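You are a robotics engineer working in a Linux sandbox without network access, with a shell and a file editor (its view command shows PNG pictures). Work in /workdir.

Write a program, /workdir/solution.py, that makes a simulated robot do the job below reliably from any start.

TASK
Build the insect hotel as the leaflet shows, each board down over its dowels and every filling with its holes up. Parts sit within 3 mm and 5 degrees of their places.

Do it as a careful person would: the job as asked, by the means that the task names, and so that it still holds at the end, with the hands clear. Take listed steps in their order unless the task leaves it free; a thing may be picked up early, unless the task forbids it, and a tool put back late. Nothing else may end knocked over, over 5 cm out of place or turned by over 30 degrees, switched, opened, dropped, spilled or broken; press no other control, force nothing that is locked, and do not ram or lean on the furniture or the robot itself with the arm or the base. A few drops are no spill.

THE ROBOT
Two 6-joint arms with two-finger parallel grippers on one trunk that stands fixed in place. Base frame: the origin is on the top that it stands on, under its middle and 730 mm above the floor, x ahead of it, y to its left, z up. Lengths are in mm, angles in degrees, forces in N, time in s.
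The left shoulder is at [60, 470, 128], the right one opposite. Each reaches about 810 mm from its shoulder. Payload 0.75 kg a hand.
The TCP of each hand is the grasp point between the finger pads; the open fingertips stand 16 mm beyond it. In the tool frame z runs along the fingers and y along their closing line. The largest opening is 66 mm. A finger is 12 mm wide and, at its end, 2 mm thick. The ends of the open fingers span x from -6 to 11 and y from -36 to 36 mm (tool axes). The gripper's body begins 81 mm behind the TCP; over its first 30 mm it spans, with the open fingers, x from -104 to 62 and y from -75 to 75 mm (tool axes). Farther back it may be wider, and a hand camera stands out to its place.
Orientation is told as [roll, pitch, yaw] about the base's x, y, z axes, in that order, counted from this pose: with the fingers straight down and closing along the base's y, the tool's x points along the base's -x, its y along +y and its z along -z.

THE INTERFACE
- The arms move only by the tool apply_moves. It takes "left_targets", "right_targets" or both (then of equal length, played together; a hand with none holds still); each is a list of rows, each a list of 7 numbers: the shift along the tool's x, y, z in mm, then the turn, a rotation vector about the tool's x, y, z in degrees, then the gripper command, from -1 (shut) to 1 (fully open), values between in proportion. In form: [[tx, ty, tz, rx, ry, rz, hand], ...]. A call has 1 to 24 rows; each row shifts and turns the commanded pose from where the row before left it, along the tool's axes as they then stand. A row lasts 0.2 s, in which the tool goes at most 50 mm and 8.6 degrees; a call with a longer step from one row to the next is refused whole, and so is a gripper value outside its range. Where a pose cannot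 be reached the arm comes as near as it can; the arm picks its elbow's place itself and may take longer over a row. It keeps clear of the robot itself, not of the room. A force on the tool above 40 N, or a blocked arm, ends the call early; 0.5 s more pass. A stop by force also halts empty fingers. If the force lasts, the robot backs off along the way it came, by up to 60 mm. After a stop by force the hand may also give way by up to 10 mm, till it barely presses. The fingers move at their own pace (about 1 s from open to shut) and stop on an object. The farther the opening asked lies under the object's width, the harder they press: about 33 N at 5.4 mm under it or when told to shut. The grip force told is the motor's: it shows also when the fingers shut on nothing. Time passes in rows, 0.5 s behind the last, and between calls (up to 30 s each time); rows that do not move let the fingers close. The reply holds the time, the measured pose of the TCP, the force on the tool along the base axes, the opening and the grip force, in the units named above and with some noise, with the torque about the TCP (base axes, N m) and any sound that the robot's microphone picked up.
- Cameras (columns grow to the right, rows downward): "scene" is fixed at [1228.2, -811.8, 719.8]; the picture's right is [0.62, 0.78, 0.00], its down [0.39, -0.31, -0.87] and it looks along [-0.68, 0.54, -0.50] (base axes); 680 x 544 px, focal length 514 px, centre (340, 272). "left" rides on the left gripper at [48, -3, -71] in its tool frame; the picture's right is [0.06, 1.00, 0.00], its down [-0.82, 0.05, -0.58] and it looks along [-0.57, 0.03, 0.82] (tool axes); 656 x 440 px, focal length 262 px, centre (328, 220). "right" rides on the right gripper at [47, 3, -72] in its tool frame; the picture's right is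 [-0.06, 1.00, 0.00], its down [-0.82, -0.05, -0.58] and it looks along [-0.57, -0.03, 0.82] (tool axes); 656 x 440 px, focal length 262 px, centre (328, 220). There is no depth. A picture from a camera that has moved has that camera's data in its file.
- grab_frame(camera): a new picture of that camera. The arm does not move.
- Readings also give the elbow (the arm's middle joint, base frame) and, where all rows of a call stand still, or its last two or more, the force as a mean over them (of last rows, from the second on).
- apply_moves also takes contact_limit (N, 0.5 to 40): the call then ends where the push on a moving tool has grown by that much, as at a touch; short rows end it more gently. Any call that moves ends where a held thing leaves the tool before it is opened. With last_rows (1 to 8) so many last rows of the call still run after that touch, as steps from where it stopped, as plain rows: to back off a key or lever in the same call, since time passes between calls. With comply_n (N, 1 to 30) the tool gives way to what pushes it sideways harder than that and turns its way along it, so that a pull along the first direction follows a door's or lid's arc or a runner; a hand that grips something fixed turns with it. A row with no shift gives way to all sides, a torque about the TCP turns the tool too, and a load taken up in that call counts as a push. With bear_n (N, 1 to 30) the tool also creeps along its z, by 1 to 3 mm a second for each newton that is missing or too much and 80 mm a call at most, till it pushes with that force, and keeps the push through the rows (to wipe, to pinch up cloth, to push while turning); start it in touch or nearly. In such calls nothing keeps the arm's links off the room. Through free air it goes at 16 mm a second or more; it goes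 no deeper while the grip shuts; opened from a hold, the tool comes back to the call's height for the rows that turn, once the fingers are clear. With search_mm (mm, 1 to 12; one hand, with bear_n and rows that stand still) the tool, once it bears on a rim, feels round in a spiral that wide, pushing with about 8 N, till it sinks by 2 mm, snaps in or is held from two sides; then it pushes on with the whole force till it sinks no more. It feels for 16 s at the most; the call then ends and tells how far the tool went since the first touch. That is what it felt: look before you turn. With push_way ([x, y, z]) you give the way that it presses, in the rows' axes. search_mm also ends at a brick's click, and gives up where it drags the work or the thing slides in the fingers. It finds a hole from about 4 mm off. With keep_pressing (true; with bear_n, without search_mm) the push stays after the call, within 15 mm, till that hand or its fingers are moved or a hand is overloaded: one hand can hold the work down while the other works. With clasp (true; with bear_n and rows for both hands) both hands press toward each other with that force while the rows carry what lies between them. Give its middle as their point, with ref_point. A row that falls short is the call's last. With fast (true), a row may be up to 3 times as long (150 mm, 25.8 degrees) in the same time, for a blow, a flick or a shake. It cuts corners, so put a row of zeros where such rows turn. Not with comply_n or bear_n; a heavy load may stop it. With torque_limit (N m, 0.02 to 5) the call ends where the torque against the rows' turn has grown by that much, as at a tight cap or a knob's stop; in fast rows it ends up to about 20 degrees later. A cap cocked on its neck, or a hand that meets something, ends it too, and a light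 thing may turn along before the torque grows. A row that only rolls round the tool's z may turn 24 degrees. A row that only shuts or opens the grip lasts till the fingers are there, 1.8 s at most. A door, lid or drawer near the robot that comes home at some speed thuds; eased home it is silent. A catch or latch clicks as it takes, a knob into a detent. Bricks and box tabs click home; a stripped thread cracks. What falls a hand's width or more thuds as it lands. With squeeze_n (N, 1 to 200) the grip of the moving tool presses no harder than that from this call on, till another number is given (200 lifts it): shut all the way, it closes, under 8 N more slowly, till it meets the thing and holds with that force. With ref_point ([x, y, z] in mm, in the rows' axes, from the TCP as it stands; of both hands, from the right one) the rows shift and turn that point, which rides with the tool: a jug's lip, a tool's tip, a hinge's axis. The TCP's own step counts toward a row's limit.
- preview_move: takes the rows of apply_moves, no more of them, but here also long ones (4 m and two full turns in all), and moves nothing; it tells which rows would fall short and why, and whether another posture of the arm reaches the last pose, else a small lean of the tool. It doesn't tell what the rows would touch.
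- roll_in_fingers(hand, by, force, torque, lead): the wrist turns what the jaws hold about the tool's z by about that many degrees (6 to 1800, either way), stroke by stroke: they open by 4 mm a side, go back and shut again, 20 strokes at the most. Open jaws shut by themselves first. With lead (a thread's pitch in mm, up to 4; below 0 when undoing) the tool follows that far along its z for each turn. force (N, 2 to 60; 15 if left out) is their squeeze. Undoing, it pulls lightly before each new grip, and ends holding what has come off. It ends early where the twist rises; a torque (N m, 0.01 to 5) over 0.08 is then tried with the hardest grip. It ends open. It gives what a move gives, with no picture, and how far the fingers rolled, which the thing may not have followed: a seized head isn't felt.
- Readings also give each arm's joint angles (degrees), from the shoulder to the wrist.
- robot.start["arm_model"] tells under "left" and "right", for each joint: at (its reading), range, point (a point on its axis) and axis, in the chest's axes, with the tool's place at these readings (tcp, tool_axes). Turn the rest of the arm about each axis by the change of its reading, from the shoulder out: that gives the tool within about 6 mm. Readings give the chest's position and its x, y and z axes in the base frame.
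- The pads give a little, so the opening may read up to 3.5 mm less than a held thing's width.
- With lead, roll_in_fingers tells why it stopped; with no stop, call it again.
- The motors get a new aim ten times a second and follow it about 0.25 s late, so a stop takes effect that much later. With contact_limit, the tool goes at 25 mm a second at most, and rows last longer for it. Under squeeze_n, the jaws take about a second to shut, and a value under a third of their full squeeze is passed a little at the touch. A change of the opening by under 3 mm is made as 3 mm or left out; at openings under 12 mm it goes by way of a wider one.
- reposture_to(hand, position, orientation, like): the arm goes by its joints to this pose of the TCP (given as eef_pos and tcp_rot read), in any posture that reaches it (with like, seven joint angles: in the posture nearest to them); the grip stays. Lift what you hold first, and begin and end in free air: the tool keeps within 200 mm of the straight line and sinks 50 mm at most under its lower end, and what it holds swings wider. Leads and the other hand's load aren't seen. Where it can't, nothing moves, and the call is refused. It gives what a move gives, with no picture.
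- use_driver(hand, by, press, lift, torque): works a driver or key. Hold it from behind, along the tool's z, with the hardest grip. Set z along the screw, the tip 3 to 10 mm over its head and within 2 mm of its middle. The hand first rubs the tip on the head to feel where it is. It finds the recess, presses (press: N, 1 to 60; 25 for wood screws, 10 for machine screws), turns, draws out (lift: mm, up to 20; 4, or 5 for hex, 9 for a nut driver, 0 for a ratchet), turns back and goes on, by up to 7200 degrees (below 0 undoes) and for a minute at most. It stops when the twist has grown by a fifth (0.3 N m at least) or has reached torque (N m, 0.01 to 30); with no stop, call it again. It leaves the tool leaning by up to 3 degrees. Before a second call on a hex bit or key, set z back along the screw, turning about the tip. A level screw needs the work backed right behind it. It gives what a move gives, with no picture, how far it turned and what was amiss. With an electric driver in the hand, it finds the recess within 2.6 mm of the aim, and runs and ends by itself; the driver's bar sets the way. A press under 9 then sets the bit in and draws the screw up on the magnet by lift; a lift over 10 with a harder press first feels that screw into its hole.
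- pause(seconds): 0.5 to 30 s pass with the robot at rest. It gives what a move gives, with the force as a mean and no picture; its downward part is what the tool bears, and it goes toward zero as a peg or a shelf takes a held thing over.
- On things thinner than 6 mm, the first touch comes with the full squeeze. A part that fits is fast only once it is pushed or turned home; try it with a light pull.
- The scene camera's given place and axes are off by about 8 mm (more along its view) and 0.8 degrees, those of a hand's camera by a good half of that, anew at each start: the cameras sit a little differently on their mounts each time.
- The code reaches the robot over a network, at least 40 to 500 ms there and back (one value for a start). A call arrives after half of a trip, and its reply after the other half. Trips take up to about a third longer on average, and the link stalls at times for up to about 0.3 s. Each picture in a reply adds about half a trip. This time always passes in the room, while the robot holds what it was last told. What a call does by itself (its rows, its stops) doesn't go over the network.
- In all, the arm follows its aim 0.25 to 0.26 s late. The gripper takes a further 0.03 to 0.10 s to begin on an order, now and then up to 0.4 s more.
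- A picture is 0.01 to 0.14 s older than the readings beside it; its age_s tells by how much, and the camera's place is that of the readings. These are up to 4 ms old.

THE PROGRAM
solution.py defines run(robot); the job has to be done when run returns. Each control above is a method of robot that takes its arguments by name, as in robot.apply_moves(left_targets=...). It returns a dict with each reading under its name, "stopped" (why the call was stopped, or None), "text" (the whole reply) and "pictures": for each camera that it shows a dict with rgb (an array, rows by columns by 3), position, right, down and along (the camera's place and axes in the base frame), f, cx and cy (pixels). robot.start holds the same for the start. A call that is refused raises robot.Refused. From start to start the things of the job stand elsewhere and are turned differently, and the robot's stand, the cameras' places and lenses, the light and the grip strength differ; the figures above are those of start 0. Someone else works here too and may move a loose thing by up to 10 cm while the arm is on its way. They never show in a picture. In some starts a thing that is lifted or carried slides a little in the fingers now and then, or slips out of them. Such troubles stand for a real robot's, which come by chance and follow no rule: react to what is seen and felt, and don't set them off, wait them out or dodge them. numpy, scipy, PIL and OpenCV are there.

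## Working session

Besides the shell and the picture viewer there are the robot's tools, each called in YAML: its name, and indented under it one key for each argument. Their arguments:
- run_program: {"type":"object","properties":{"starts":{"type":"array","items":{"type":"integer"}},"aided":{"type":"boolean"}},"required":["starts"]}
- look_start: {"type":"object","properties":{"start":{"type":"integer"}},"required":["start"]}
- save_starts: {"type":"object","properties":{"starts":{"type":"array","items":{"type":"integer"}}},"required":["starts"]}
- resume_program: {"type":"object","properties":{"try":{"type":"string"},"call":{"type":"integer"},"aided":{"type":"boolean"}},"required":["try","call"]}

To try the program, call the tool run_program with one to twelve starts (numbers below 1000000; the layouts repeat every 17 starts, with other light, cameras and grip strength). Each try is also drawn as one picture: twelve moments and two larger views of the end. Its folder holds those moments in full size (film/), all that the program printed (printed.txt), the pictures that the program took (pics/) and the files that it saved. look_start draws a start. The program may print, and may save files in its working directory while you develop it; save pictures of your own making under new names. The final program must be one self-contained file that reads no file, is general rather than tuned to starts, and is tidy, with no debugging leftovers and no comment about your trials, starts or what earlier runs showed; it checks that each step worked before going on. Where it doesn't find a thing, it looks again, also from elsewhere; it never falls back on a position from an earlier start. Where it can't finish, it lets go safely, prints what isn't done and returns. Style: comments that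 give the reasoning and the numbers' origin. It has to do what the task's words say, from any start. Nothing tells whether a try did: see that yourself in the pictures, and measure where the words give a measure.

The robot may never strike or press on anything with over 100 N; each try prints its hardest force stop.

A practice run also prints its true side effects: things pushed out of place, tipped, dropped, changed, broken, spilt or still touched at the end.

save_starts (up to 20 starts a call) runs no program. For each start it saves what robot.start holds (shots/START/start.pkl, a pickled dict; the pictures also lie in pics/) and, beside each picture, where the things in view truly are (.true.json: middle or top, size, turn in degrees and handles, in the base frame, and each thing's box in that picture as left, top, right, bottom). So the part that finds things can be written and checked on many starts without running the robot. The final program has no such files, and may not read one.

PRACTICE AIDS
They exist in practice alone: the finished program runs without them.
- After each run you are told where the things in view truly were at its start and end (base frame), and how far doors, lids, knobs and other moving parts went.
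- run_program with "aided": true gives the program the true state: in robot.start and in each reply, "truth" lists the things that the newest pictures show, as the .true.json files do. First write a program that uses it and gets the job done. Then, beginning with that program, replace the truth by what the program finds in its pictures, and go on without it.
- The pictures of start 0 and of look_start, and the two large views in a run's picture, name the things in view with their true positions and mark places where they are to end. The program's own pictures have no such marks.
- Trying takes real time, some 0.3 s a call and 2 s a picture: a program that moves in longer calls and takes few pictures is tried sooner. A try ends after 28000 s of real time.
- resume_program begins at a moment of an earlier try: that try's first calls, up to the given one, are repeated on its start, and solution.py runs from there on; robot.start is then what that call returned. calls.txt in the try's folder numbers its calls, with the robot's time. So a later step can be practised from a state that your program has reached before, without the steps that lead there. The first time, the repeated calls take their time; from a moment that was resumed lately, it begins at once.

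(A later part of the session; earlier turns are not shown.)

```bash
cd /workdir; cat src/10_geom.py src/20_arm.py src/50_move.py
```

```text
import functools
import itertools
import math
from collections import Counter

import cv2
import numpy as np
from scipy.optimize import least_squares
from scipy.sparse import csr_matrix
from scipy.sparse.csgraph import dijkstra
from scipy.spatial import ConvexHull, KDTree
from scipy.spatial.transform import Rotation

# ---------------------------------------------------------------------------------------------
# Poses are 4 x 4 matrices; lengths are in mm and angles in degrees.
# ---------------------------------------------------------------------------------------------

X, Y, Z = np.eye(3)
inv = np.linalg.inv
norm = np.linalg.norm


def rot(axes, angles):
    """Turns about these axes, each taken as the turns before have left it."""
    R = np.eye(3)
    for axis, angle in zip(axes.upper(), np.atleast_1d(angles)):
        c, s = math.cos(math.radians(angle)), math.sin(math.radians(angle))
        R = R @ {'X': ((1, 0, 0), (0, c, -s), (0, s, c)), 'Y': ((c, 0, s), (0, 1, 0), (-s, 0, c)),
                 'Z': ((c, -s, 0), (s, c, 0), (0, 0, 1))}[axis]
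    return R


def turn(vector):
    return Rotation.from_rotvec(np.asarray(vector, float), degrees=True).as_matrix()


def turn_of(R):
    return Rotation.from_matrix(R[:3, :3]).as_rotvec(degrees=True)


def pose(p=(0, 0, 0), R=np.eye(3)):
    T = np.eye(4)
    T[:3, :3], T[:3, 3] = R, p
    return T


def flat(x, y, yaw, z=0.0):
    return pose((x, y, z), rot('z', yaw))


def place(T, points):
    return np.asarray(points, float) @ T[:3, :3].T + T[:3, 3]


def shifted(T, step):
    return pose(step) @ T


def twisted(T, twist, about=None):
    """T shifted by twist[:3] and turned by twist[3:] about a point, all in base axes."""
    about = T[:3, 3] if about is None else about
    R = turn(twist[3:])
    return pose(about + twist[:3] + R @ (T[:3, 3] - about), R @ T[:3, :3])


def twist_to(A, B):
    return np.r_[B[:3, 3] - A[:3, 3], turn_of(B[:3, :3] @ A[:3, :3].T)]


def bearing(v):
    return np.degrees(np.arctan2(v[1], v[0]))


def wrap(angle, period=360.0):
    return (angle + period / 2) % period - period / 2


def unit(v):
    v = np.asarray(v, float)
    return v / np.maximum(norm(v, axis=-1, keepdims=True), 1e-9)


def nudged(T, twist):
    """T moved by a twist in its own axes."""
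    return T @ pose(twist[:3], turn(twist[3:]))


def offset(A, B):
    """The twist in A's axes that takes A to B."""
    move = inv(A) @ B
    return np.r_[move[:3, 3], turn_of(move)]


# ---------------------------------------------------------------------------------------------
# The arms' geometry
# ---------------------------------------------------------------------------------------------

SHOULDER = {'left': np.array([60.0, 470, 128]), 'right': np.array([60.0, -470, 128])}
# Link lengths, as in robot.start["arm_model"]; the upper arm is cranked by 60 mm.
UPPER, FORE, HAND = np.hypot(300, 60), 300.0, 199.8
CRANK = np.degrees(np.arctan2(60, 300))
# Joint ranges, less a margin; elbow and wrist also keep away from being stretched straight.
LOWEST = np.array([-150, -85, 27, -150, 14, -165])
HIGHEST = np.array([150, 66, 160, 150, 120, 165])
DOWN = np.diag([-1.0, 1, -1])
MOUNT = {'left': pose((47.4, -2.7, -71.1), rot('ZXZ', (-93.45, 35.06, 180))),
         'right': pose((47.7, 2.8, -72.2), rot('ZXZ', (-86.55, 35.06, 180)))}
WIDE = 66.0
TIP = np.array([3.4, 0, 16.7])      # the middle between the fingertips, in the tool's frame


def limb(side, q):
    """Elbow, wrist and tool pose at these joint angles."""
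    R = rot('ZY', (q[0], q[1] + CRANK))
    elbow = SHOULDER[side] + UPPER * R[:, 2]
    R = rot('ZY', (q[0], q[1] + q[2]))
    wrist = elbow + FORE * R[:, 2]
    R = R @ rot('ZYZ', q[3:])
    return elbow, wrist, pose(wrist + HAND * R[:, 2], R)


def joints(side, T):
    """Joint angles for one or many tool poses, elbow up; a pose out of reach gives the stretched arm."""
    x, y, z = np.moveaxis(T[..., :3, 3] - HAND * T[..., :3, 2] - SHOULDER[side], -1, 0)
    d = np.clip(np.sqrt(x * x + y * y + z * z), 50, UPPER + FORE - 0.1)
    waist, drop = np.arctan2(y, x), np.arctan2(np.hypot(x, y), z)
    upper = drop - np.arccos((UPPER**2 + d * d - FORE**2) / (2 * UPPER * d))
    fore = drop + np.arccos((FORE**2 + d * d - UPPER**2) / (2 * FORE * d))
    # The rows of the tool's rotation, taken into the forearm's frame.
    a, b, c = np.moveaxis(T[..., :3, :3], (-2, -1), (0, 1))
    a, b = np.cos(waist) * a + np.sin(waist) * b, np.cos(waist) * b - np.sin(waist) * a
    a, c = np.cos(fore) * a - np.sin(fore) * c, np.sin(fore) * a + np.cos(fore) * c
    q = [waist, upper, fore - upper, np.arctan2(b[2], a[2]), np.arctan2(np.hypot(a[2], b[2]), c[2]), np.arctan2(c[1], -c[0])]
    return np.degrees(np.stack(q, -1)) + CRANK * np.array([0, -1, 1, 0, 0, 0])


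def tool(tip, heading, tilt=0.0, roll=0.0):
    """The tool pose with its fingertips at tip, closing across the heading and leaning to it by tilt."""
    R = rot('ZXY', (heading, roll, 180 - tilt))
    return pose(tip - R @ TIP, R)


def camera_pose(picture):
    axes = np.array([picture['right'], picture['down'], picture['along']], float).T
    return pose(picture['position'], Rotation.from_matrix(axes).as_matrix())


# ---------------------------------------------------------------------------------------------
# Moving an arm
# ---------------------------------------------------------------------------------------------

# Friction lets each joint trail its command by about this many degrees, whichever way it turns.
PLAY = np.array([0.22, 1.25, 0.55, 0.35, 0.45, 0.3])
# How stiff the joints are, in N mm a degree.
STIFFNESS = np.array([750, 3200, 3000, 200, 600, 200])
# The gripper's body as the task describes it, and the post in the middle of the robot.
OUTLINE = rectangle(166, 150) - [21, 0]
BODY = np.array([(*p, z) for a, b in zip(OUTLINE, np.roll(OUTLINE, 1, 0)) for p, _ in strokes(a, b, 9) for z in (-81, -111)]
                + grid(np.linspace(-104, 62, 9), np.linspace(-75, 75, 9), -81))
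CORNERS = np.array(grid((-104, 62), (-75, 75), -81) + grid((-1.4, 8.3), (0,), 16.7))
POST = Thing(Shape([prism(circle(52, 8), 0, 110, 'finger'), prism(circle(25, 8), 0, 900, 'finger', step=300)]), np.eye(4))


def finger_cloud():
    """Points all over a finger: its blade tapers from the carriage to the tip."""
    tip, root = np.array(FINGER_HULLS[0])[[0, 1, 3, 2]], np.array(FINGER_HULLS[0])[[4, 5, 7, 6]]
    rings = [tip + k * (root - tip) for k in (0, 0.08, 0.17, 0.28, 0.4, 0.55, 0.7, 0.85, 1)]
    carriage = [(x, y, z) for x in (-24, 0, 23) for y in (5, 20, 34) for z in (-50, -68)] + [(23, 28, -40)]
    return np.concatenate(rings + [(r + np.roll(r, 1, 0)) / 2 for r in rings] + [carriage])


FINGER = finger_cloud()


def hand_points(gap):
    return np.concatenate([BODY, *both_fingers(FINGER, gap)])


class Trouble(Exception):
    """A step did not work."""


class Arm:
    """One arm, moved in true coordinates: its readings are corrected by what its camera saw."""

    def __init__(self, robot, side):
        self.robot, self.side = robot, side
        self.offsets = np.zeros(6)          # true joint angles minus read ones
        self.mount = MOUNT[side].copy()     # true place of the camera on the tool
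        self.fingers = None                 # the fit of the fingers that this place rests on
        self.balance = np.zeros(3)          # this camera's colour cast
        self.way = np.zeros(6)              # the way in which each joint turned last
        self.gap = WIDE                     # commanded opening
        self.held = None                    # the thing in the fingers, posed in the tool's frame
        self.read(robot.start)
        self.aim = self.q.copy()            # commanded joint angles
        self.told_mount = inv(self.T) @ camera_pose(robot.start['pictures'][side])

    def read(self, reply):
        # The pose is told ten times as finely as the joint angles, so they are derived from it.
        R = rot('ZYX', reply[self.side + '_tcp_rot'][::-1]) @ DOWN
        self.q = joints(self.side, pose(reply[self.side + '_eef_pos'], R))
        self.opening = reply[self.side + '_opening']
        self.force = np.array(reply[self.side + '_ft_force'])

    # --- What the arm can do ---

    def pose_at(self, q):
        return limb(self.side, q + self.offsets)[2]

    def joints_for(self, T):
        return joints(self.side, T) - self.offsets

    @property
    def T(self):
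        return self.pose_at(self.q)

    def heading(self, point):
        return bearing(np.asarray(point)[:2] - SHOULDER[self.side][:2])

    def strain(self, T, slack=0):
        """How awkward one or many tool poses are; infinite beyond a joint's range or under the bench top."""
        q = self.joints_for(T)
        low = (T[..., 2, :3] @ CORNERS.T).min(-1) + T[..., 2, 3]
        fine = ((LOWEST - slack < q) & (q < HIGHEST + slack)).all(-1) & (low > 1 - 2 * slack)
        stretched = np.maximum(LOWEST + 14 - q, 0)[..., [2, 4]].sum(-1)
        return np.where(fine, stretched + 0.04 * abs(q[..., [3, 5]]).sum(-1), np.inf)

    def reaches(self, T, slack=0):
        return np.isfinite(self.strain(T, slack))

    def clearance(self, q, things, gap=None, load=False):
        """The least distance of hand, links and, if asked, the held thing from the things and the bench."""
        elbow, wrist, T = limb(self.side, q + self.offsets)
        points = hand_points(self.gap or self.opening if gap is None else gap)
        if load and self.held:
            points = np.r_[points, place(self.held.T, self.held.shape.edges[::3, 0])]
        points = place(T, points)
        # The links as balls. The upper arm runs straight up to its crank, 60 mm behind the elbow.
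        crank = SHOULDER[self.side] + 300 * rot('ZY', (q + self.offsets)[:2])[:, 2]
        balls = np.concatenate([np.linspace(SHOULDER[self.side], crank, 12)[3:], np.linspace(elbow, wrist, 8),
                                np.linspace(wrist, T[:3, 3], 5)[1:2]])
        radii = np.array([28] * 7 + [45, 50, 58, 45] + [35] * 5 + [42, 42])
        return min(points[:, 2].min(), -depth_in(things, points).max(), (-depth_in(things, balls, 90) - radii).min())

    # --- Moves ---

    def send(self, aims, **options):
        """Commands these joint angles one after the other."""
        rows, here = [], limb(self.side, self.aim)[2]
        for aim in aims:
            size = twist_to(here, limb(self.side, aim)[2])
            # A row may go 50 mm and 8.6 degrees.
            parts = int(max(norm(size[:3]) / 44, norm(size[3:]) / 7.5, abs(aim - self.aim).max() / 9)) + 1
            for q in np.linspace(self.aim, aim, parts + 1)[1:]:
                there = limb(self.side, q)[2]
                rows.append([*map(float, offset(here, there)), float(2 * self.gap / WIDE - 1)])
                here = there
            self.aim = np.array(aim)
        for first in range(0, len(rows), 24):
            reply = self.robot.apply_moves(**{self.side + '_targets': rows[first:first + 24]}, **options)
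            self.read(reply)
            stopped = reply['stopped'] or ('out of reach' if 'out of reach' in reply['text'] else None)
            if stopped:
                self.way, self.aim = np.zeros(6), self.q.copy()
                raise Trouble(f'the {self.side} arm stopped: {stopped}')

    def follow(self, path, rest=1, tie=1.0, push=None):
        """Leads the joints along a path, commanding each ahead by its play and by what a push needs.

        Rows are relative, so in free air this share of the miss at the end is taken to be the command's.
        """
        aims, last = [], self.q
        for q in path:
            self.way = np.where(abs(q - last) > 0.02, np.sign(q - last), self.way)
            if not aims and tie and abs(last + PLAY * self.way - self.aim).max() > 0.1:
                aims.append(last + PLAY * self.way)
            aims.append(q + PLAY * self.way + (0 if push is None else self.bend(q, push)))
            last = q
        self.send(aims + aims[-1:] * rest)
        self.aim = self.aim + tie * (self.q + PLAY * self.way - self.aim)

    def levers(self, q):
        """How far each joint moves the fingertips, in mm a degree."""
        return np.array([place(self.pose_at(q + 0.1 * e), TIP) - place(self.pose_at(q), TIP) for e in np.eye(6)]) / 0.1

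    def bend(self, q, force):
        """How far the joints give way when the tool pushes with this force."""
        return np.degrees(self.levers(q)) @ force / STIFFNESS

    def veer(self, shift):
        """A joint step for a small shift sideways. It spares shoulder and elbow, whose play would lift the hand."""
        return np.linalg.pinv(self.levers(self.q)[:, :2].T * [1, 0, 0, 1, 1, 0]) @ shift[:2]

    def line(self, A, B, step):
        twist = twist_to(A, B)
        n = int(max(norm(twist[:3]) / step, norm(twist[3:]) / (step / 5))) + 1
        return [self.joints_for(twisted(A, twist * (i + 1) / n)) for i in range(n)]

    def swing(self, a, b):
        twist = twist_to(self.pose_at(a), self.pose_at(b))
        n = int(max(norm(twist[:3]) / 36, norm(twist[3:]) / 6.3, abs(b - a).max() / 8)) + 1
        return list(np.linspace(a, b, n + 1)[1:])

    def slide(self, T, step=12.0, **options):
        """Goes straight to a pose."""
        if not self.reaches(T, 8):
            raise Trouble(f'the {self.side} arm does not reach')
        self.follow(self.line(self.T, T, step), **options)

    def ascent(self, T, height):
        """Joint angles for lifting the tool; where the reach ends, the whole arm turns up about its shoulder."""
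        path = [self.joints_for(T)]
        for z in np.linspace(0, height, int(height / 15) + 2)[1:]:
            if self.reaches(shifted(T, z * Z), 4):
                path.append(self.joints_for(shifted(T, z * Z)))
            else:
                short = T[2, 3] + z - self.pose_at(path[-1])[2, 3]
                path.append(path[-1] - np.eye(6)[1] * np.degrees(short / norm((T[:3, 3] - SHOULDER[self.side])[:2])))
        return path[1:]

    def above(self, T, height):
        return self.pose_at(self.ascent(T, height)[-1])

    def rise(self, height):
        self.follow(self.ascent(self.T, height))

    def travel(self, T, things, rest=2):
        """Swings to a pose, with the arm raised on the way by as much as it takes to stay clear."""
        a, b = self.q, self.joints_for(T)
        margin = min(25, self.clearance(a, things, load=True) - 1, self.clearance(b, things, load=True) - 1)
        routes = []
        for lift in (0, 4, 8, 14, 22, 32, 45, 60):
            up = np.eye(6)[1] * lift
            stops = [a, b] if lift == 0 else [a, np.maximum(a - up, LOWEST), np.maximum(b - up, LOWEST), b]
            path = [q for u, v in zip(stops, stops[1:]) for q in self.swing(u, v)]
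            routes.append((min(self.clearance(q, things, load=True) for q in path), path))
            if routes[-1][0] >= margin:
                break
        room, path = max(routes, key=lambda route: route[0])
        if room < min(margin, 3) - 3:
            raise Trouble(f'no clear way for the {self.side} arm')
        self.follow(path, rest)

    def settle(self, T, within, tries):
        """Comes to rest exactly at a pose, with every joint's play taken up for going on downward.

        As on a machine tool, each try backs off and comes in alike, so the last miss can be taken off.
        A small miss is as much chance as bias, and only half of it is.
        """
        goal = self.joints_for(T)
        going = self.joints_for(shifted(T, -10 * Z)) - goal
        way = np.where(abs(going) > 0.05, np.sign(going), np.where(self.way == 0, 1, self.way))
        back = way * (0.15 + 0.35 * PLAY)
        for attempt in range(tries):
            if self.miss(T) < within and (self.way == way).all():
                break
            self.follow([goal - back, goal - back, goal - back / 2, goal], rest=2, tie=0.5 if attempt else 0.8)

    def miss(self, T):
        """How far the held thing's foot, or else the fingertips, are from where T puts them; height counts less."""
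        points = place(self.held.T, self.held.shape.foot) if self.held else TIP[None]
        return norm((place(self.T, points) - place(T, points)) * [1, 1, 0.25], axis=1).max()

    def sink(self, depth, step=6.0):
        """Goes straight down from a settled pose for as long as the tool follows; tells whether it got there."""
        start, lead = self.T, self.aim - self.q
        for down in np.linspace(0, depth, math.ceil(depth / step) + 1)[1:]:
            aim = self.joints_for(shifted(start, -down * Z)) + lead
            self.send([(self.aim + aim) / 2, aim, aim])
            # The arm yields about 1.5 mm to each newton, and scatters by 1 mm in free air.
            if self.T[2, 3] - (start[2, 3] - down) > 4.5:
                return False
        return True

    def relax(self):
        """Takes the strain out of the arm, so that it does not spring when it lets go."""
        self.send([self.q])
        self.way = np.zeros(6)

    def grip(self, gap, **options):
        self.gap = gap
        self.send([self.aim], **options)

    # --- Pictures ---

    def snap(self):
        """A picture, and the joint readings that go with it."""
        picture = self.robot.grab_frame(camera=self.side)['pictures'][self.side]
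        self.q = joints(self.side, camera_pose(picture) @ inv(self.told_mount))
        return picture, self.q, self.opening

    def view(self, picture, q, opening):
        T = self.pose_at(q)
        view = View(picture, T @ self.mount, self.balance)
        for hull in FINGER_HULLS:
            for points in both_fingers(hull, opening):
                view.hide(place(T, points))
        return view

    def look(self):
        return self.view(*self.snap())

    def vantage(self, target, distance, things, swing=0, tilt=0, spin=0):
        """The pose nearest to the wish from which the target shows just above the fingertips."""
        wishes = itertools.product((0, 8, 16, 24, 32, 40), (1, 0.6, 0.2), (1, 1.25, 1.6, 2))
        for more, part, times in sorted(wishes, key=lambda w: w[0] + 30 * (1 - w[1]) + 60 * (w[2] - 1)):
            R = rot('ZYZ', (self.heading(target) + part * swing, 180 - tilt - more, spin))
            T = pose(target - R @ place(self.mount, times * distance * unit((0, -0.25, 1))), R)
            if self.reaches(T, -4) and self.clearance(self.joints_for(T), things, load=True) > 25:
                return T
        return None
```

```bash
cd /workdir; cat src/30_vision.py src/35_parts.py
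```

```text
# ---------------------------------------------------------------------------------------------
# Seeing: models of the things are fitted to the edges in the hand cameras' pictures
# ---------------------------------------------------------------------------------------------

def tint(rgb):
    """Two colour ratios and a lightly weighted brightness, as logarithms: shade moves only the last."""
    log = np.log(np.asarray(rgb, np.float32) + 6)
    return np.stack([log[..., 0] - log[..., 1], log[..., 1] - log[..., 2], 0.3 * log[..., 1]], -1)


# Typical colours of upward faces; each camera's cast is taken off by way of the bench top.
PAINT = {name: tint(rgb) for name, rgb in {
    'bench': (190, 163, 118), 'mat': (95, 108, 118), 'card': (205, 200, 190), 'back': (128, 82, 60),
    'pine': (220, 190, 135), 'red': (185, 70, 55), 'green': (70, 115, 70), 'block': (200, 150, 93),
    'brick': (195, 104, 72), 'sleeve': (175, 131, 80), 'cane': (135, 115, 68), 'bark': (65, 50, 38),
    'grain': (222, 192, 133), 'finger': (45, 44, 44)}.items()}


def unlike(tints, paint):
    """Distance from a paint in the colour ratios, in units of their usual scatter."""
    ratios = (PAINT[paint] if isinstance(paint, str) else paint)[:2]
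    return norm(tints[..., :2] - ratios, axis=-1) / (0.04 + 0.1 * norm(ratios))


def strokes(a, b, step):
    """Evenly spaced points of a segment, each with the segment's direction."""
    a, b = np.array(a, float), np.array(b, float)
    n = max(1, round(norm(b - a) / step))
    return [(a + (b - a) * (i + 0.5) / n, unit(b - a)) for i in range(n)]


class Solid:
    """A convex body: its bounding planes, their colours and points along its edges."""

    def __init__(self, points, paint, top=None, step=4.0):
        hull = ConvexHull(points)
        self.points = hull.points[hull.vertices]
        self.centre = self.points.mean(0)
        self.radius = norm(self.points - self.centre, axis=1).max()
        self.planes = hull.equations[np.unique(hull.equations.round(4), axis=0, return_index=True)[1]]
        self.tints = np.where(abs(self.planes[:, 2:3]) > 0.99, PAINT[top or paint], PAINT[paint])
        edges = []
        for f, corners in enumerate(hull.simplices):
            for k, g in enumerate(hull.neighbors[f]):
                n1, n2 = hull.equations[[f, g], :3]
                if g > f and n1 @ n2 < 0.9999:
                    edges += [(*s, n1, n2) for s in strokes(*hull.points[np.delete(corners, k)], step)]
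        self.edges = np.array(edges)


def prism(outline, z0, z1, paint, **options):
    return Solid([(x, y, z) for x, y in outline for z in (z0, z1)], paint, **options)


def rectangle(length, width):
    return np.array([(1, 1), (-1, 1), (-1, -1), (1, -1)]) * [length / 2, width / 2]


def circle(radius, n, centre=(0, 0)):
    a = np.arange(n) * 2 * np.pi / n
    return radius * np.c_[np.cos(a), np.sin(a)] + centre


class Shape:
    """Solids, the middles of holes in a top or bottom, and drawn edges: (point, direction, normal, change of tint)."""

    def __init__(self, solids, drawn=(), holes=()):
        self.solids, self.holes = solids, np.reshape(holes, (-1, 3))
        self.foot = np.array([p for s in solids[:1] for p in s.points if p[2] < 1])
        self.drawn = np.array(drawn).reshape(-1, 4, 3)
        self.edges = np.concatenate([s.edges for s in solids] + [np.zeros((0, 4, 3))])


class Thing:
    def __init__(self, shape, T, kind=None):
        self.shape, self.T, self.kind = shape, T, kind


def depth_in(things, points, reach=30):
    """How deep each point lies in the things; negative outside them, and told only within reach."""
    deepest = np.full(len(points), -float(reach))
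    for thing in things:
        local = place(inv(thing.T), points)
        for solid in thing.shape.solids:
            near = norm(local - solid.centre, axis=1) < solid.radius + reach
            if near.any():
                depth = -(local[near] @ solid.planes[:, :3].T + solid.planes[:, 3]).max(1)
                deepest[near] = np.maximum(deepest[near], depth)
    return deepest


def sample(image, uv):
    if not len(uv):
        return np.zeros(uv.shape[:-1] + image.shape[2:])
    grid = uv.astype(np.float32).reshape(len(uv), -1, 2)
    found = cv2.remap(image, grid, None, cv2.INTER_LINEAR, borderMode=cv2.BORDER_REPLICATE)
    return found.reshape(uv.shape[:-1] + image.shape[2:])


class View:
    """A picture with the true place of its camera and the part of it that the fingers hide."""

    def __init__(self, picture, T, balance=0.0):
        self.rgb = np.asarray(picture['rgb'], np.float32)
        self.f, self.c = picture['f'], np.array([picture['cx'], picture['cy']]) - 0.5
        self.T, self.balance = T, balance
        self.hidden = np.zeros(self.rgb.shape[:2], np.uint8)
        # Beyond the bench's edge, things stand against the pale floor and not against wood.
        tints = tint(cv2.blur(self.rgb, (3, 3))) - balance
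        pale = (unlike(tints, 'card') < 2.6) & (tints[..., 2] > PAINT['bench'][2] - 0.15)
        self.pale = cv2.dilate(cv2.erode(np.float32(pale), np.ones((3, 3))), np.ones((11, 11)))

    def hide(self, points):
        uv = np.clip(self.project(points)[0], -5000, 5000)
        outline = cv2.convexHull(uv.round().astype(np.int32))
        cv2.fillConvexPoly(self.hidden, outline, 1)
        cv2.polylines(self.hidden, [outline], True, 1, 9)

    def project(self, points):
        q = place(inv(self.T), points)
        return self.c + self.f * q[..., :2] / np.maximum(q[..., 2:], 1.0), q[..., 2]

    def shows(self, uv, depth):
        h, w = self.hidden.shape
        inside = (depth > 12) & (uv > 3).all(-1) & (uv < [w - 4, h - 4]).all(-1)
        at = np.where(inside[..., None], uv, 0).round().astype(int)
        return inside & (self.hidden[at[..., 1], at[..., 0]] == 0)

    def cast(self, things, uv):
        """Depth and tint that the model predicts at these pixels."""
        rays = np.c_[(uv - self.c) / self.f, np.ones(len(uv))] @ self.T[:3, :3].T
        depth = self.T[2, 3] / np.maximum(-rays[:, 2], 1e-3)
        colour = np.where(sample(self.pale, uv)[:, None] > 0.5, PAINT['card'], PAINT['bench'])
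        for thing in things:
            eye, local = place(inv(thing.T), self.T[:3, 3]), rays @ thing.T[:3, :3]
            ways = unit(local)
            for solid in thing.shape.solids:
                to = solid.centre - eye
                near = np.flatnonzero(to @ to - (ways @ to)**2 < solid.radius**2)
                slope = local[near] @ solid.planes[:, :3].T
                t = -(solid.planes[:, :3] @ eye + solid.planes[:, 3]) / np.where(abs(slope) < 1e-9, 1e-9, slope)
                enter = np.where(slope < 0, t, -1e9)
                face, enter = enter.argmax(1), enter.max(1)
                hit = (enter < np.where(slope < 0, 1e9, t).min(1)) & (enter > 0) & (enter < depth[near])
                depth[near[hit]] = enter[hit]
                # The light comes from above: a wall is about a third darker than a top.
                shade = 0.12 * (solid.planes[face[hit], :3] @ thing.T[2, :3] - 1)
                colour[near[hit]] = solid.tints[face[hit]] + np.outer(shade, Z)
        return depth, colour

    def marks(self, thing, others):
        """The thing's edge points that should show: model point, pixel, normal, change of tint."""
        edges, drawn = thing.shape.edges, thing.shape.drawn
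        eye = place(inv(thing.T), self.T[:3, 3])
        front1, front2 = (((eye - edges[:, 0]) * edges[:, k]).sum(1) > 0 for k in (2, 3))
        sharp = (edges[:, 2] * edges[:, 3]).sum(1) < 0.6
        edges = edges[(front1 != front2) | (front1 & front2 & sharp)]
        drawn = drawn[(unit(eye - drawn[:, 0]) * drawn[:, 2]).sum(1) > 0.3]
        both = np.concatenate([edges, drawn])
        uv, depth = self.project(place(thing.T, both[:, 0]))
        keep = np.flatnonzero(self.shows(uv, depth))
        both, uv, depth = both[keep], uv[keep], depth[keep]
        along = unit(self.project(place(thing.T, both[:, 0] + 0.1 * both[:, 1]))[0] - uv)
        across = along[:, ::-1] * [1, -1]
        far, colour = self.cast([thing, *others], np.concatenate([uv, uv + 1.5 * across, uv - 1.5 * across]))
        colour = colour.reshape(3, -1, 3)
        change = np.where((keep < len(edges))[:, None], colour[1] - colour[2], both[:, 3])
        good = (far[:len(uv)] > depth - 0.7) & (norm(change, axis=1) > 0.04)
        return both[good, 0], uv[good], across[good], change[good]

    def holes(self, thing, others):
        """For each hole that should show, whether it is darker than the face around it."""
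        holes = thing.shape.holes
        facing = unit(place(inv(thing.T), self.T[:3, 3]) - holes)[:, 2] * np.where(holes[:, 2] > 1, 1, -1)
        ring = np.pad(np.r_[circle(1.5, 4), circle(5.3, 8)], ((0, 0), (0, 1)))
        uv, depth = self.project(place(thing.T, holes[:, None] + ring))
        # A hole has to be some pixels across to be told.
        keep = self.shows(uv, depth).all(1) & (5 * facing * self.f / np.maximum(depth[:, 0], 1) > 1.8)
        if not keep.any():
            return np.zeros(0, bool)
        light = np.sort(sample(self.rgb, uv[keep]).sum(2)[:, :4])[:, 0], sample(self.rgb, uv[keep]).sum(2)[:, 4:]
        free = self.cast(others, uv[keep, 0])[0] > depth[keep, 0] - 1
        return (light[0] < 0.75 * np.median(light[1], 1))[free]

    def seek(self, uv, across, change, radius, doubt=0.0):
        """For each mark, how far across it the best edge with the expected change of tint lies.

        Where deep shade may upset the expectation, other edges count too, by the share doubt.
        """
        t = np.arange(-radius - 2, radius + 2.01, 0.5)
        line = uv[:, None] + t[None, :, None] * across[:, None]
        along = (across[:, ::-1] * [1, -1])[:, None]
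        profile = sum(sample(self.rgb, line + k * along) for k in (-1, 0, 1)) / 3
        tints = tint(profile)
        step = tints[:, 8:] - tints[:, :-8]
        slope = norm(profile[:, 5:-3] - profile[:, 3:-5], axis=2)
        t = t[4:-4]
        agree = np.maximum(np.clip((unit(step) * unit(change)[:, None]).sum(2), 0, 1)**2, doubt)
        size = np.minimum(norm(step, axis=2) / norm(change, axis=1)[:, None], 1)
        peak = np.zeros(slope.shape, bool)
        peak[:, 1:-1] = (slope[:, 1:-1] >= slope[:, 2:]) & (slope[:, 1:-1] >= slope[:, :-2])
        score = peak * np.sqrt(slope) * agree * size * np.exp(-0.5 * (t / radius)**2)
        i, j = np.arange(len(uv)), np.clip(score.argmax(1), 1, len(t) - 2)
        before, top, after = slope[i, j - 1], slope[i, j], slope[i, j + 1]
        return t[j] + 0.25 * (after - before) / np.maximum(2 * top - before - after, 1e-3), score[i, j] > 0.8


class Fit:
    """Fits a thing's pose to its edges in some views.

    spread says how far the pose may be off, along and about its own axes. The result is the pose T,
    its information matrix, the number of marks that should show, those found and their share.
    """

    def __init__(self, thing, views, others, spread, radii=(8, 4, 2.5, 2), prior=None, doubt=0.0):
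        others = [o for o in others if o is not thing]
        prior = thing.T if prior is None else prior
        trial, pull = Thing(thing.shape, thing.T), np.diag(1 / np.square(spread))
        self.T, self.info, self.count, self.share = thing.T, np.zeros((6, 6)), 0, 0.0
        self.found = np.zeros((0, 3))
        for radius in radii:
            found, self.count = [], 0
            for view in views:
                points, uv, across, change = view.marks(trial, others)
                if len(points):
                    t, ok = view.seek(uv, across, change, radius, doubt)
                    found.append((view, points[ok], (uv + t[:, None] * across)[ok], across[ok]))
                    self.count += len(points)
            if not found:
                return
            for scale in np.array([0.5, 0.25, 0.25]) * radius:
                miss, slopes = (np.concatenate(part) for part in zip(*(self.misses(trial.T, *f) for f in found)))
                # Neighbouring marks share their errors, so each counts as good to 0.6 px only.
                weights = 1 / (1 + (miss / scale)**2) / max(0.6, scale)**2
                self.info = slopes.T @ (weights[:, None] * slopes)
                push = slopes.T @ (weights * miss) + pull @ offset(trial.T, prior)
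                trial.T = nudged(trial.T, np.linalg.solve(self.info + pull, push))
        self.found = np.concatenate([points for _, points, *_ in found])[abs(miss) < 1.0]
        self.T, self.share = trial.T, len(self.found) / self.count

    @staticmethod
    def misses(T, view, points, uv, across):
        seen, depth = view.project(place(T, points))
        pulled = np.c_[across * view.f, -(across * (seen - view.c)).sum(1)] / depth[:, None]
        pulled = pulled @ view.T[:3, :3].T @ T[:3, :3]
        return ((uv - seen) * across).sum(1), np.c_[pulled, np.radians(np.cross(points, pulled))]


# ---------------------------------------------------------------------------------------------
# The kit. Sizes were measured on the parts; each shape has its origin in the middle of its foot.
# The hotel's frame lies under the middle cross board, on the bench, with y towards the gable.
# ---------------------------------------------------------------------------------------------

THICK = 12.0            # of all boards; the dowels stand as high again
MAT = 9.0               # the height of the two mats on which the parts stand
RACK, TRAY = rectangle(256, 286), rectangle(256, 256)
BOARDS = {'side': (131.4, 55, 'pine'), 'cross': (118, 55, 'pine'), 'divider': (52, 55, 'pine'),
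          'ceiling': (144, 55, 'red'), 'long roof': (130.2, 64, 'green'), 'short roof': (117.5, 64, 'green')}
# The leaflet's steps 2 to 6, in their order: the places of the boards.
WALLS = [*[('side', flat(x, -6, 90, THICK)) for x in (-66, 66)],
         *[('cross', flat(0, y, 0, THICK)) for y in (-66, 0)],
         *[('divider', flat(0, y, 90, THICK)) for y in (-33, 33)],
         ('ceiling', flat(0, 66, 0, THICK)),
         ('long roof', flat(-41.7, 111.9, 45, THICK)), ('short roof', flat(46.25, 107.35, -45, THICK))]
# Steps 7 to 10. The four cells are 54 mm square; the log has 3 mm to spare all round in the gable.
FILLINGS = [*[('block', flat(x, x, 0, THICK)) for x in (-33, 33)],
            *[('brick', flat(-33, 33 + y, 0, THICK)) for y in (13.5, -13.5)],
            *[('reeds', flat(33 + x, -33 + y, 0, THICK)) for x in (-13.5, 13.5) for y in (-13.5, 13.5)],
            ('log', flat(0, 101, 0, THICK))]
GOALS = WALLS + FILLINGS
BASE = [[(-79.4, -77.8), (79.4, -77.8), (79.4, 69.5), (-79.4, 69.5)],
        [(-79.9, 52), (79.9, 52), (97.6, 69.5), (0, 167.4), (-97.6, 69.5)]]
BASE_OUTLINE = np.array([BASE[0][0], BASE[0][1], *BASE[1][1:], BASE[1][0]])
MIDDLE = np.array([0, 32, 0])       # of the smallest circle round the back board


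def dowels(kind, T):
    """A board's two dowels stand 13 mm from its ends."""
    return place(T, np.outer([-1, 1], X) * (BOARDS[kind][0] / 2 - 13))[:, :2]


def dowel(at):
    rings = ((3.1, THICK), (3.1, 21.7), (1.9, 2 * THICK))
    return Solid([(*p, z) for r, z in rings for p in circle(r, 12, at)], 'pine')


def grid(xs, ys, z):
    return [(x, y, z) for x in xs for y in ys]


SIZES = {kind: np.array([length, THICK, height]) for kind, (length, height, _) in BOARDS.items()}
SIZES.update(block=np.array([53.0, 53, 50]), brick=np.array([53.0, 26, 50]),
             reeds=np.array([26.0, 26, 50]), log=np.array([54.0, 54, 50]))
ROUND = ('reeds', 'log')
SHAPES = {kind: Shape([prism(rectangle(length, THICK), 0, height, paint, step=3)],
                      holes=np.c_[dowels(kind, np.eye(4)), [0, 0]])
          for kind, (length, height, paint) in BOARDS.items()}
SHAPES.update(
    block=Shape([prism(rectangle(53, 53), 0, 50, 'block', step=3)], holes=grid((-16.5, 0, 16.5), (-16.5, 0, 16.5), 50)),
    brick=Shape([prism(rectangle(53, 26), 0, 50, 'brick', step=3)], holes=grid((-18.2, -6.1, 6.1, 18.2), (-5.5, 5.5), 50)),
    reeds=Shape([prism(circle(13, 20), 0, 50, 'sleeve', top='cane', step=3)]),
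    # The log's bark is 1 mm thick, so its bright top is a little smaller than the log.
    log=Shape([Solid([(*p, z) for r, z in ((27, 0), (27, 48), (26, 50)) for p in circle(r, 32)], 'bark', 'grain', 3.5)],
              holes=[(0, 0, 50)]))


def drilled(kind, radii):
    """A filling with the rims of its holes, which show from near by."""
    shape = SHAPES[kind]
    holes = [50 * Z] if kind in ROUND else shape.holes
    return Shape(shape.solids, [(hole + radius * np.r_[way, 0], np.cross(Z, np.r_[way, 0]), Z, (0.05, 0.1, -0.4))
                                for hole, radius in zip(holes, radii) for way in circle(1, 8)], shape.holes)


CLOSE_UP = dict(SHAPES, block=drilled('block', [3, 4, 3, 4, 4, 4, 3, 4, 3]), brick=drilled('brick', [2.7] * 8),
                reeds=drilled('reeds', [3]), log=drilled('log', [3.7]))
# In its cell the outline of a block or brick is not to be told from the rims of the walls, but its holes are.
BUILT_IN = dict(CLOSE_UP, **{kind: Shape([], CLOSE_UP[kind].drawn) for kind in ('block', 'brick')})


def moved(solid, T):
    copy = Solid.__new__(Solid)
    copy.points, copy.centre = place(T, solid.points), place(T, solid.centre)
    copy.radius, copy.tints = solid.radius, solid.tints
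    normals = solid.planes[:, :3] @ T[:3, :3].T
    copy.planes = np.c_[normals, solid.planes[:, 3] - normals @ T[:3, 3]]
    copy.edges = solid.edges @ T[:3, :3].T + np.outer([1, 0, 0, 0], T[:3, 3])
    return copy


def bare_dowels(built):
    return [at for kind, T in WALLS[len(built):] for at in dowels(kind, T)]


def hotel_shape(built):
    """The back board with the parts that are built in, and the dowels that are still bare."""
    solids = [prism(outline, 0, THICK, 'back') for outline in BASE]
    solids += [moved(solid, part.T) for part in built for solid in part.shape.solids]
    return Shape(solids + [dowel(at) for at in bare_dowels(built)])


BARE = hotel_shape([])
# The leaflet is a 420 x 295 mm card that leans back by 32 degrees over a flap on the bench.
LEAN = rot('Y', -32) @ Z
CARD = [y * Y + h * LEAN + t * (rot('Y', -32) @ X) for y in (-210, 210) for h in (0, 295) for t in (0, -3)]
FLAP = [(x, y, z) for x in (-2, -184) for y in (-210, 210) for z in (0, 2)]
LEAFLET = Shape([Solid(CARD, 'card', step=10), Solid(FLAP, 'card', step=10)])
FOOTPRINT = rectangle(184, 420) - [92, 0]

# A finger, with y counted from its inner face: the three straight edges that its camera sees
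# against the room, and two hulls that cover all of it.
FINGER_EDGES = [[(8.33, 2.19, 16.73), (16.85, 17.83, -22.92)], [(-1.43, 0, 16.68), (8.22, 0, 16.56)],
                [(-18.04, 4.25, -33.96), (-1.33, 0, 16.86)]]
FINGER_HULLS = [[(8.3, 0, 16.7), (8.3, 2.2, 16.7), (-1.4, 0, 16.8), (-1.4, 2.2, 16.8), (20, 4.4, -39),
                 (20, 23.5, -37), (-23.5, 5.5, -50), (-20, 24, -50)],
                [(20, 4.4, -39), (23, 28, -40), (21, 34, -52), (12, 95, -56), (-40, 95, -50), (-40, 5.5, -56)]]


def both_fingers(points, gap):
    return [(np.array(points) + gap / 2 * Y) * (1, side, 1) for side in (1, -1)]


def finger_edges(gap):
    drawn = []
    for edge in FINGER_EDGES:
        for side, ends in zip((1, -1), both_fingers(edge, gap)):
            drawn += [(p, d, unit(MOUNT['left'][:3, 3] - p), side * np.array([0.05, 0.08, 0.3]))
                      for p, d in strokes(*ends, 2.0)]
    return Shape([], drawn)


class Stance:
    """A way in which a part rests: the patch of it that shows from above, and the poses that look so."""

    def __init__(self, kind, R):
        size, solid = SIZES[kind], SHAPES[kind].solids[0]
        length, width, height = abs(R @ size)
        self.kind, self.upright = kind, R[2, 2] > 0.5
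        self.outline, self.height, self.period = rectangle(length, width), height, 180
        self.tint = solid.tints[(solid.planes[:, :3] @ R[2]).argmax()]
        if kind in ROUND and self.upright:
            self.outline, self.period = circle(length / 2, 12), 1
        elif kind in ROUND:
            self.height = height / 2
        rest = pose(height / 2 * Z - R @ (size[2] / 2 * Z), R)
        if self.upright:
            self.rests = [rest, pose(height * Z, rot('X', 180))]
        else:
            self.rests = [flat(0, 0, yaw) @ rest for yaw in range(0, 360, 90 if abs(length - width) < 5 else 180)]


STANCES = [Stance(kind, R) for kind, size in SIZES.items()
           for R in [np.eye(3), rot('YZ', (90, 90)), rot('Y', 90)][:2 if size[0] == size[1] else 3]]
```

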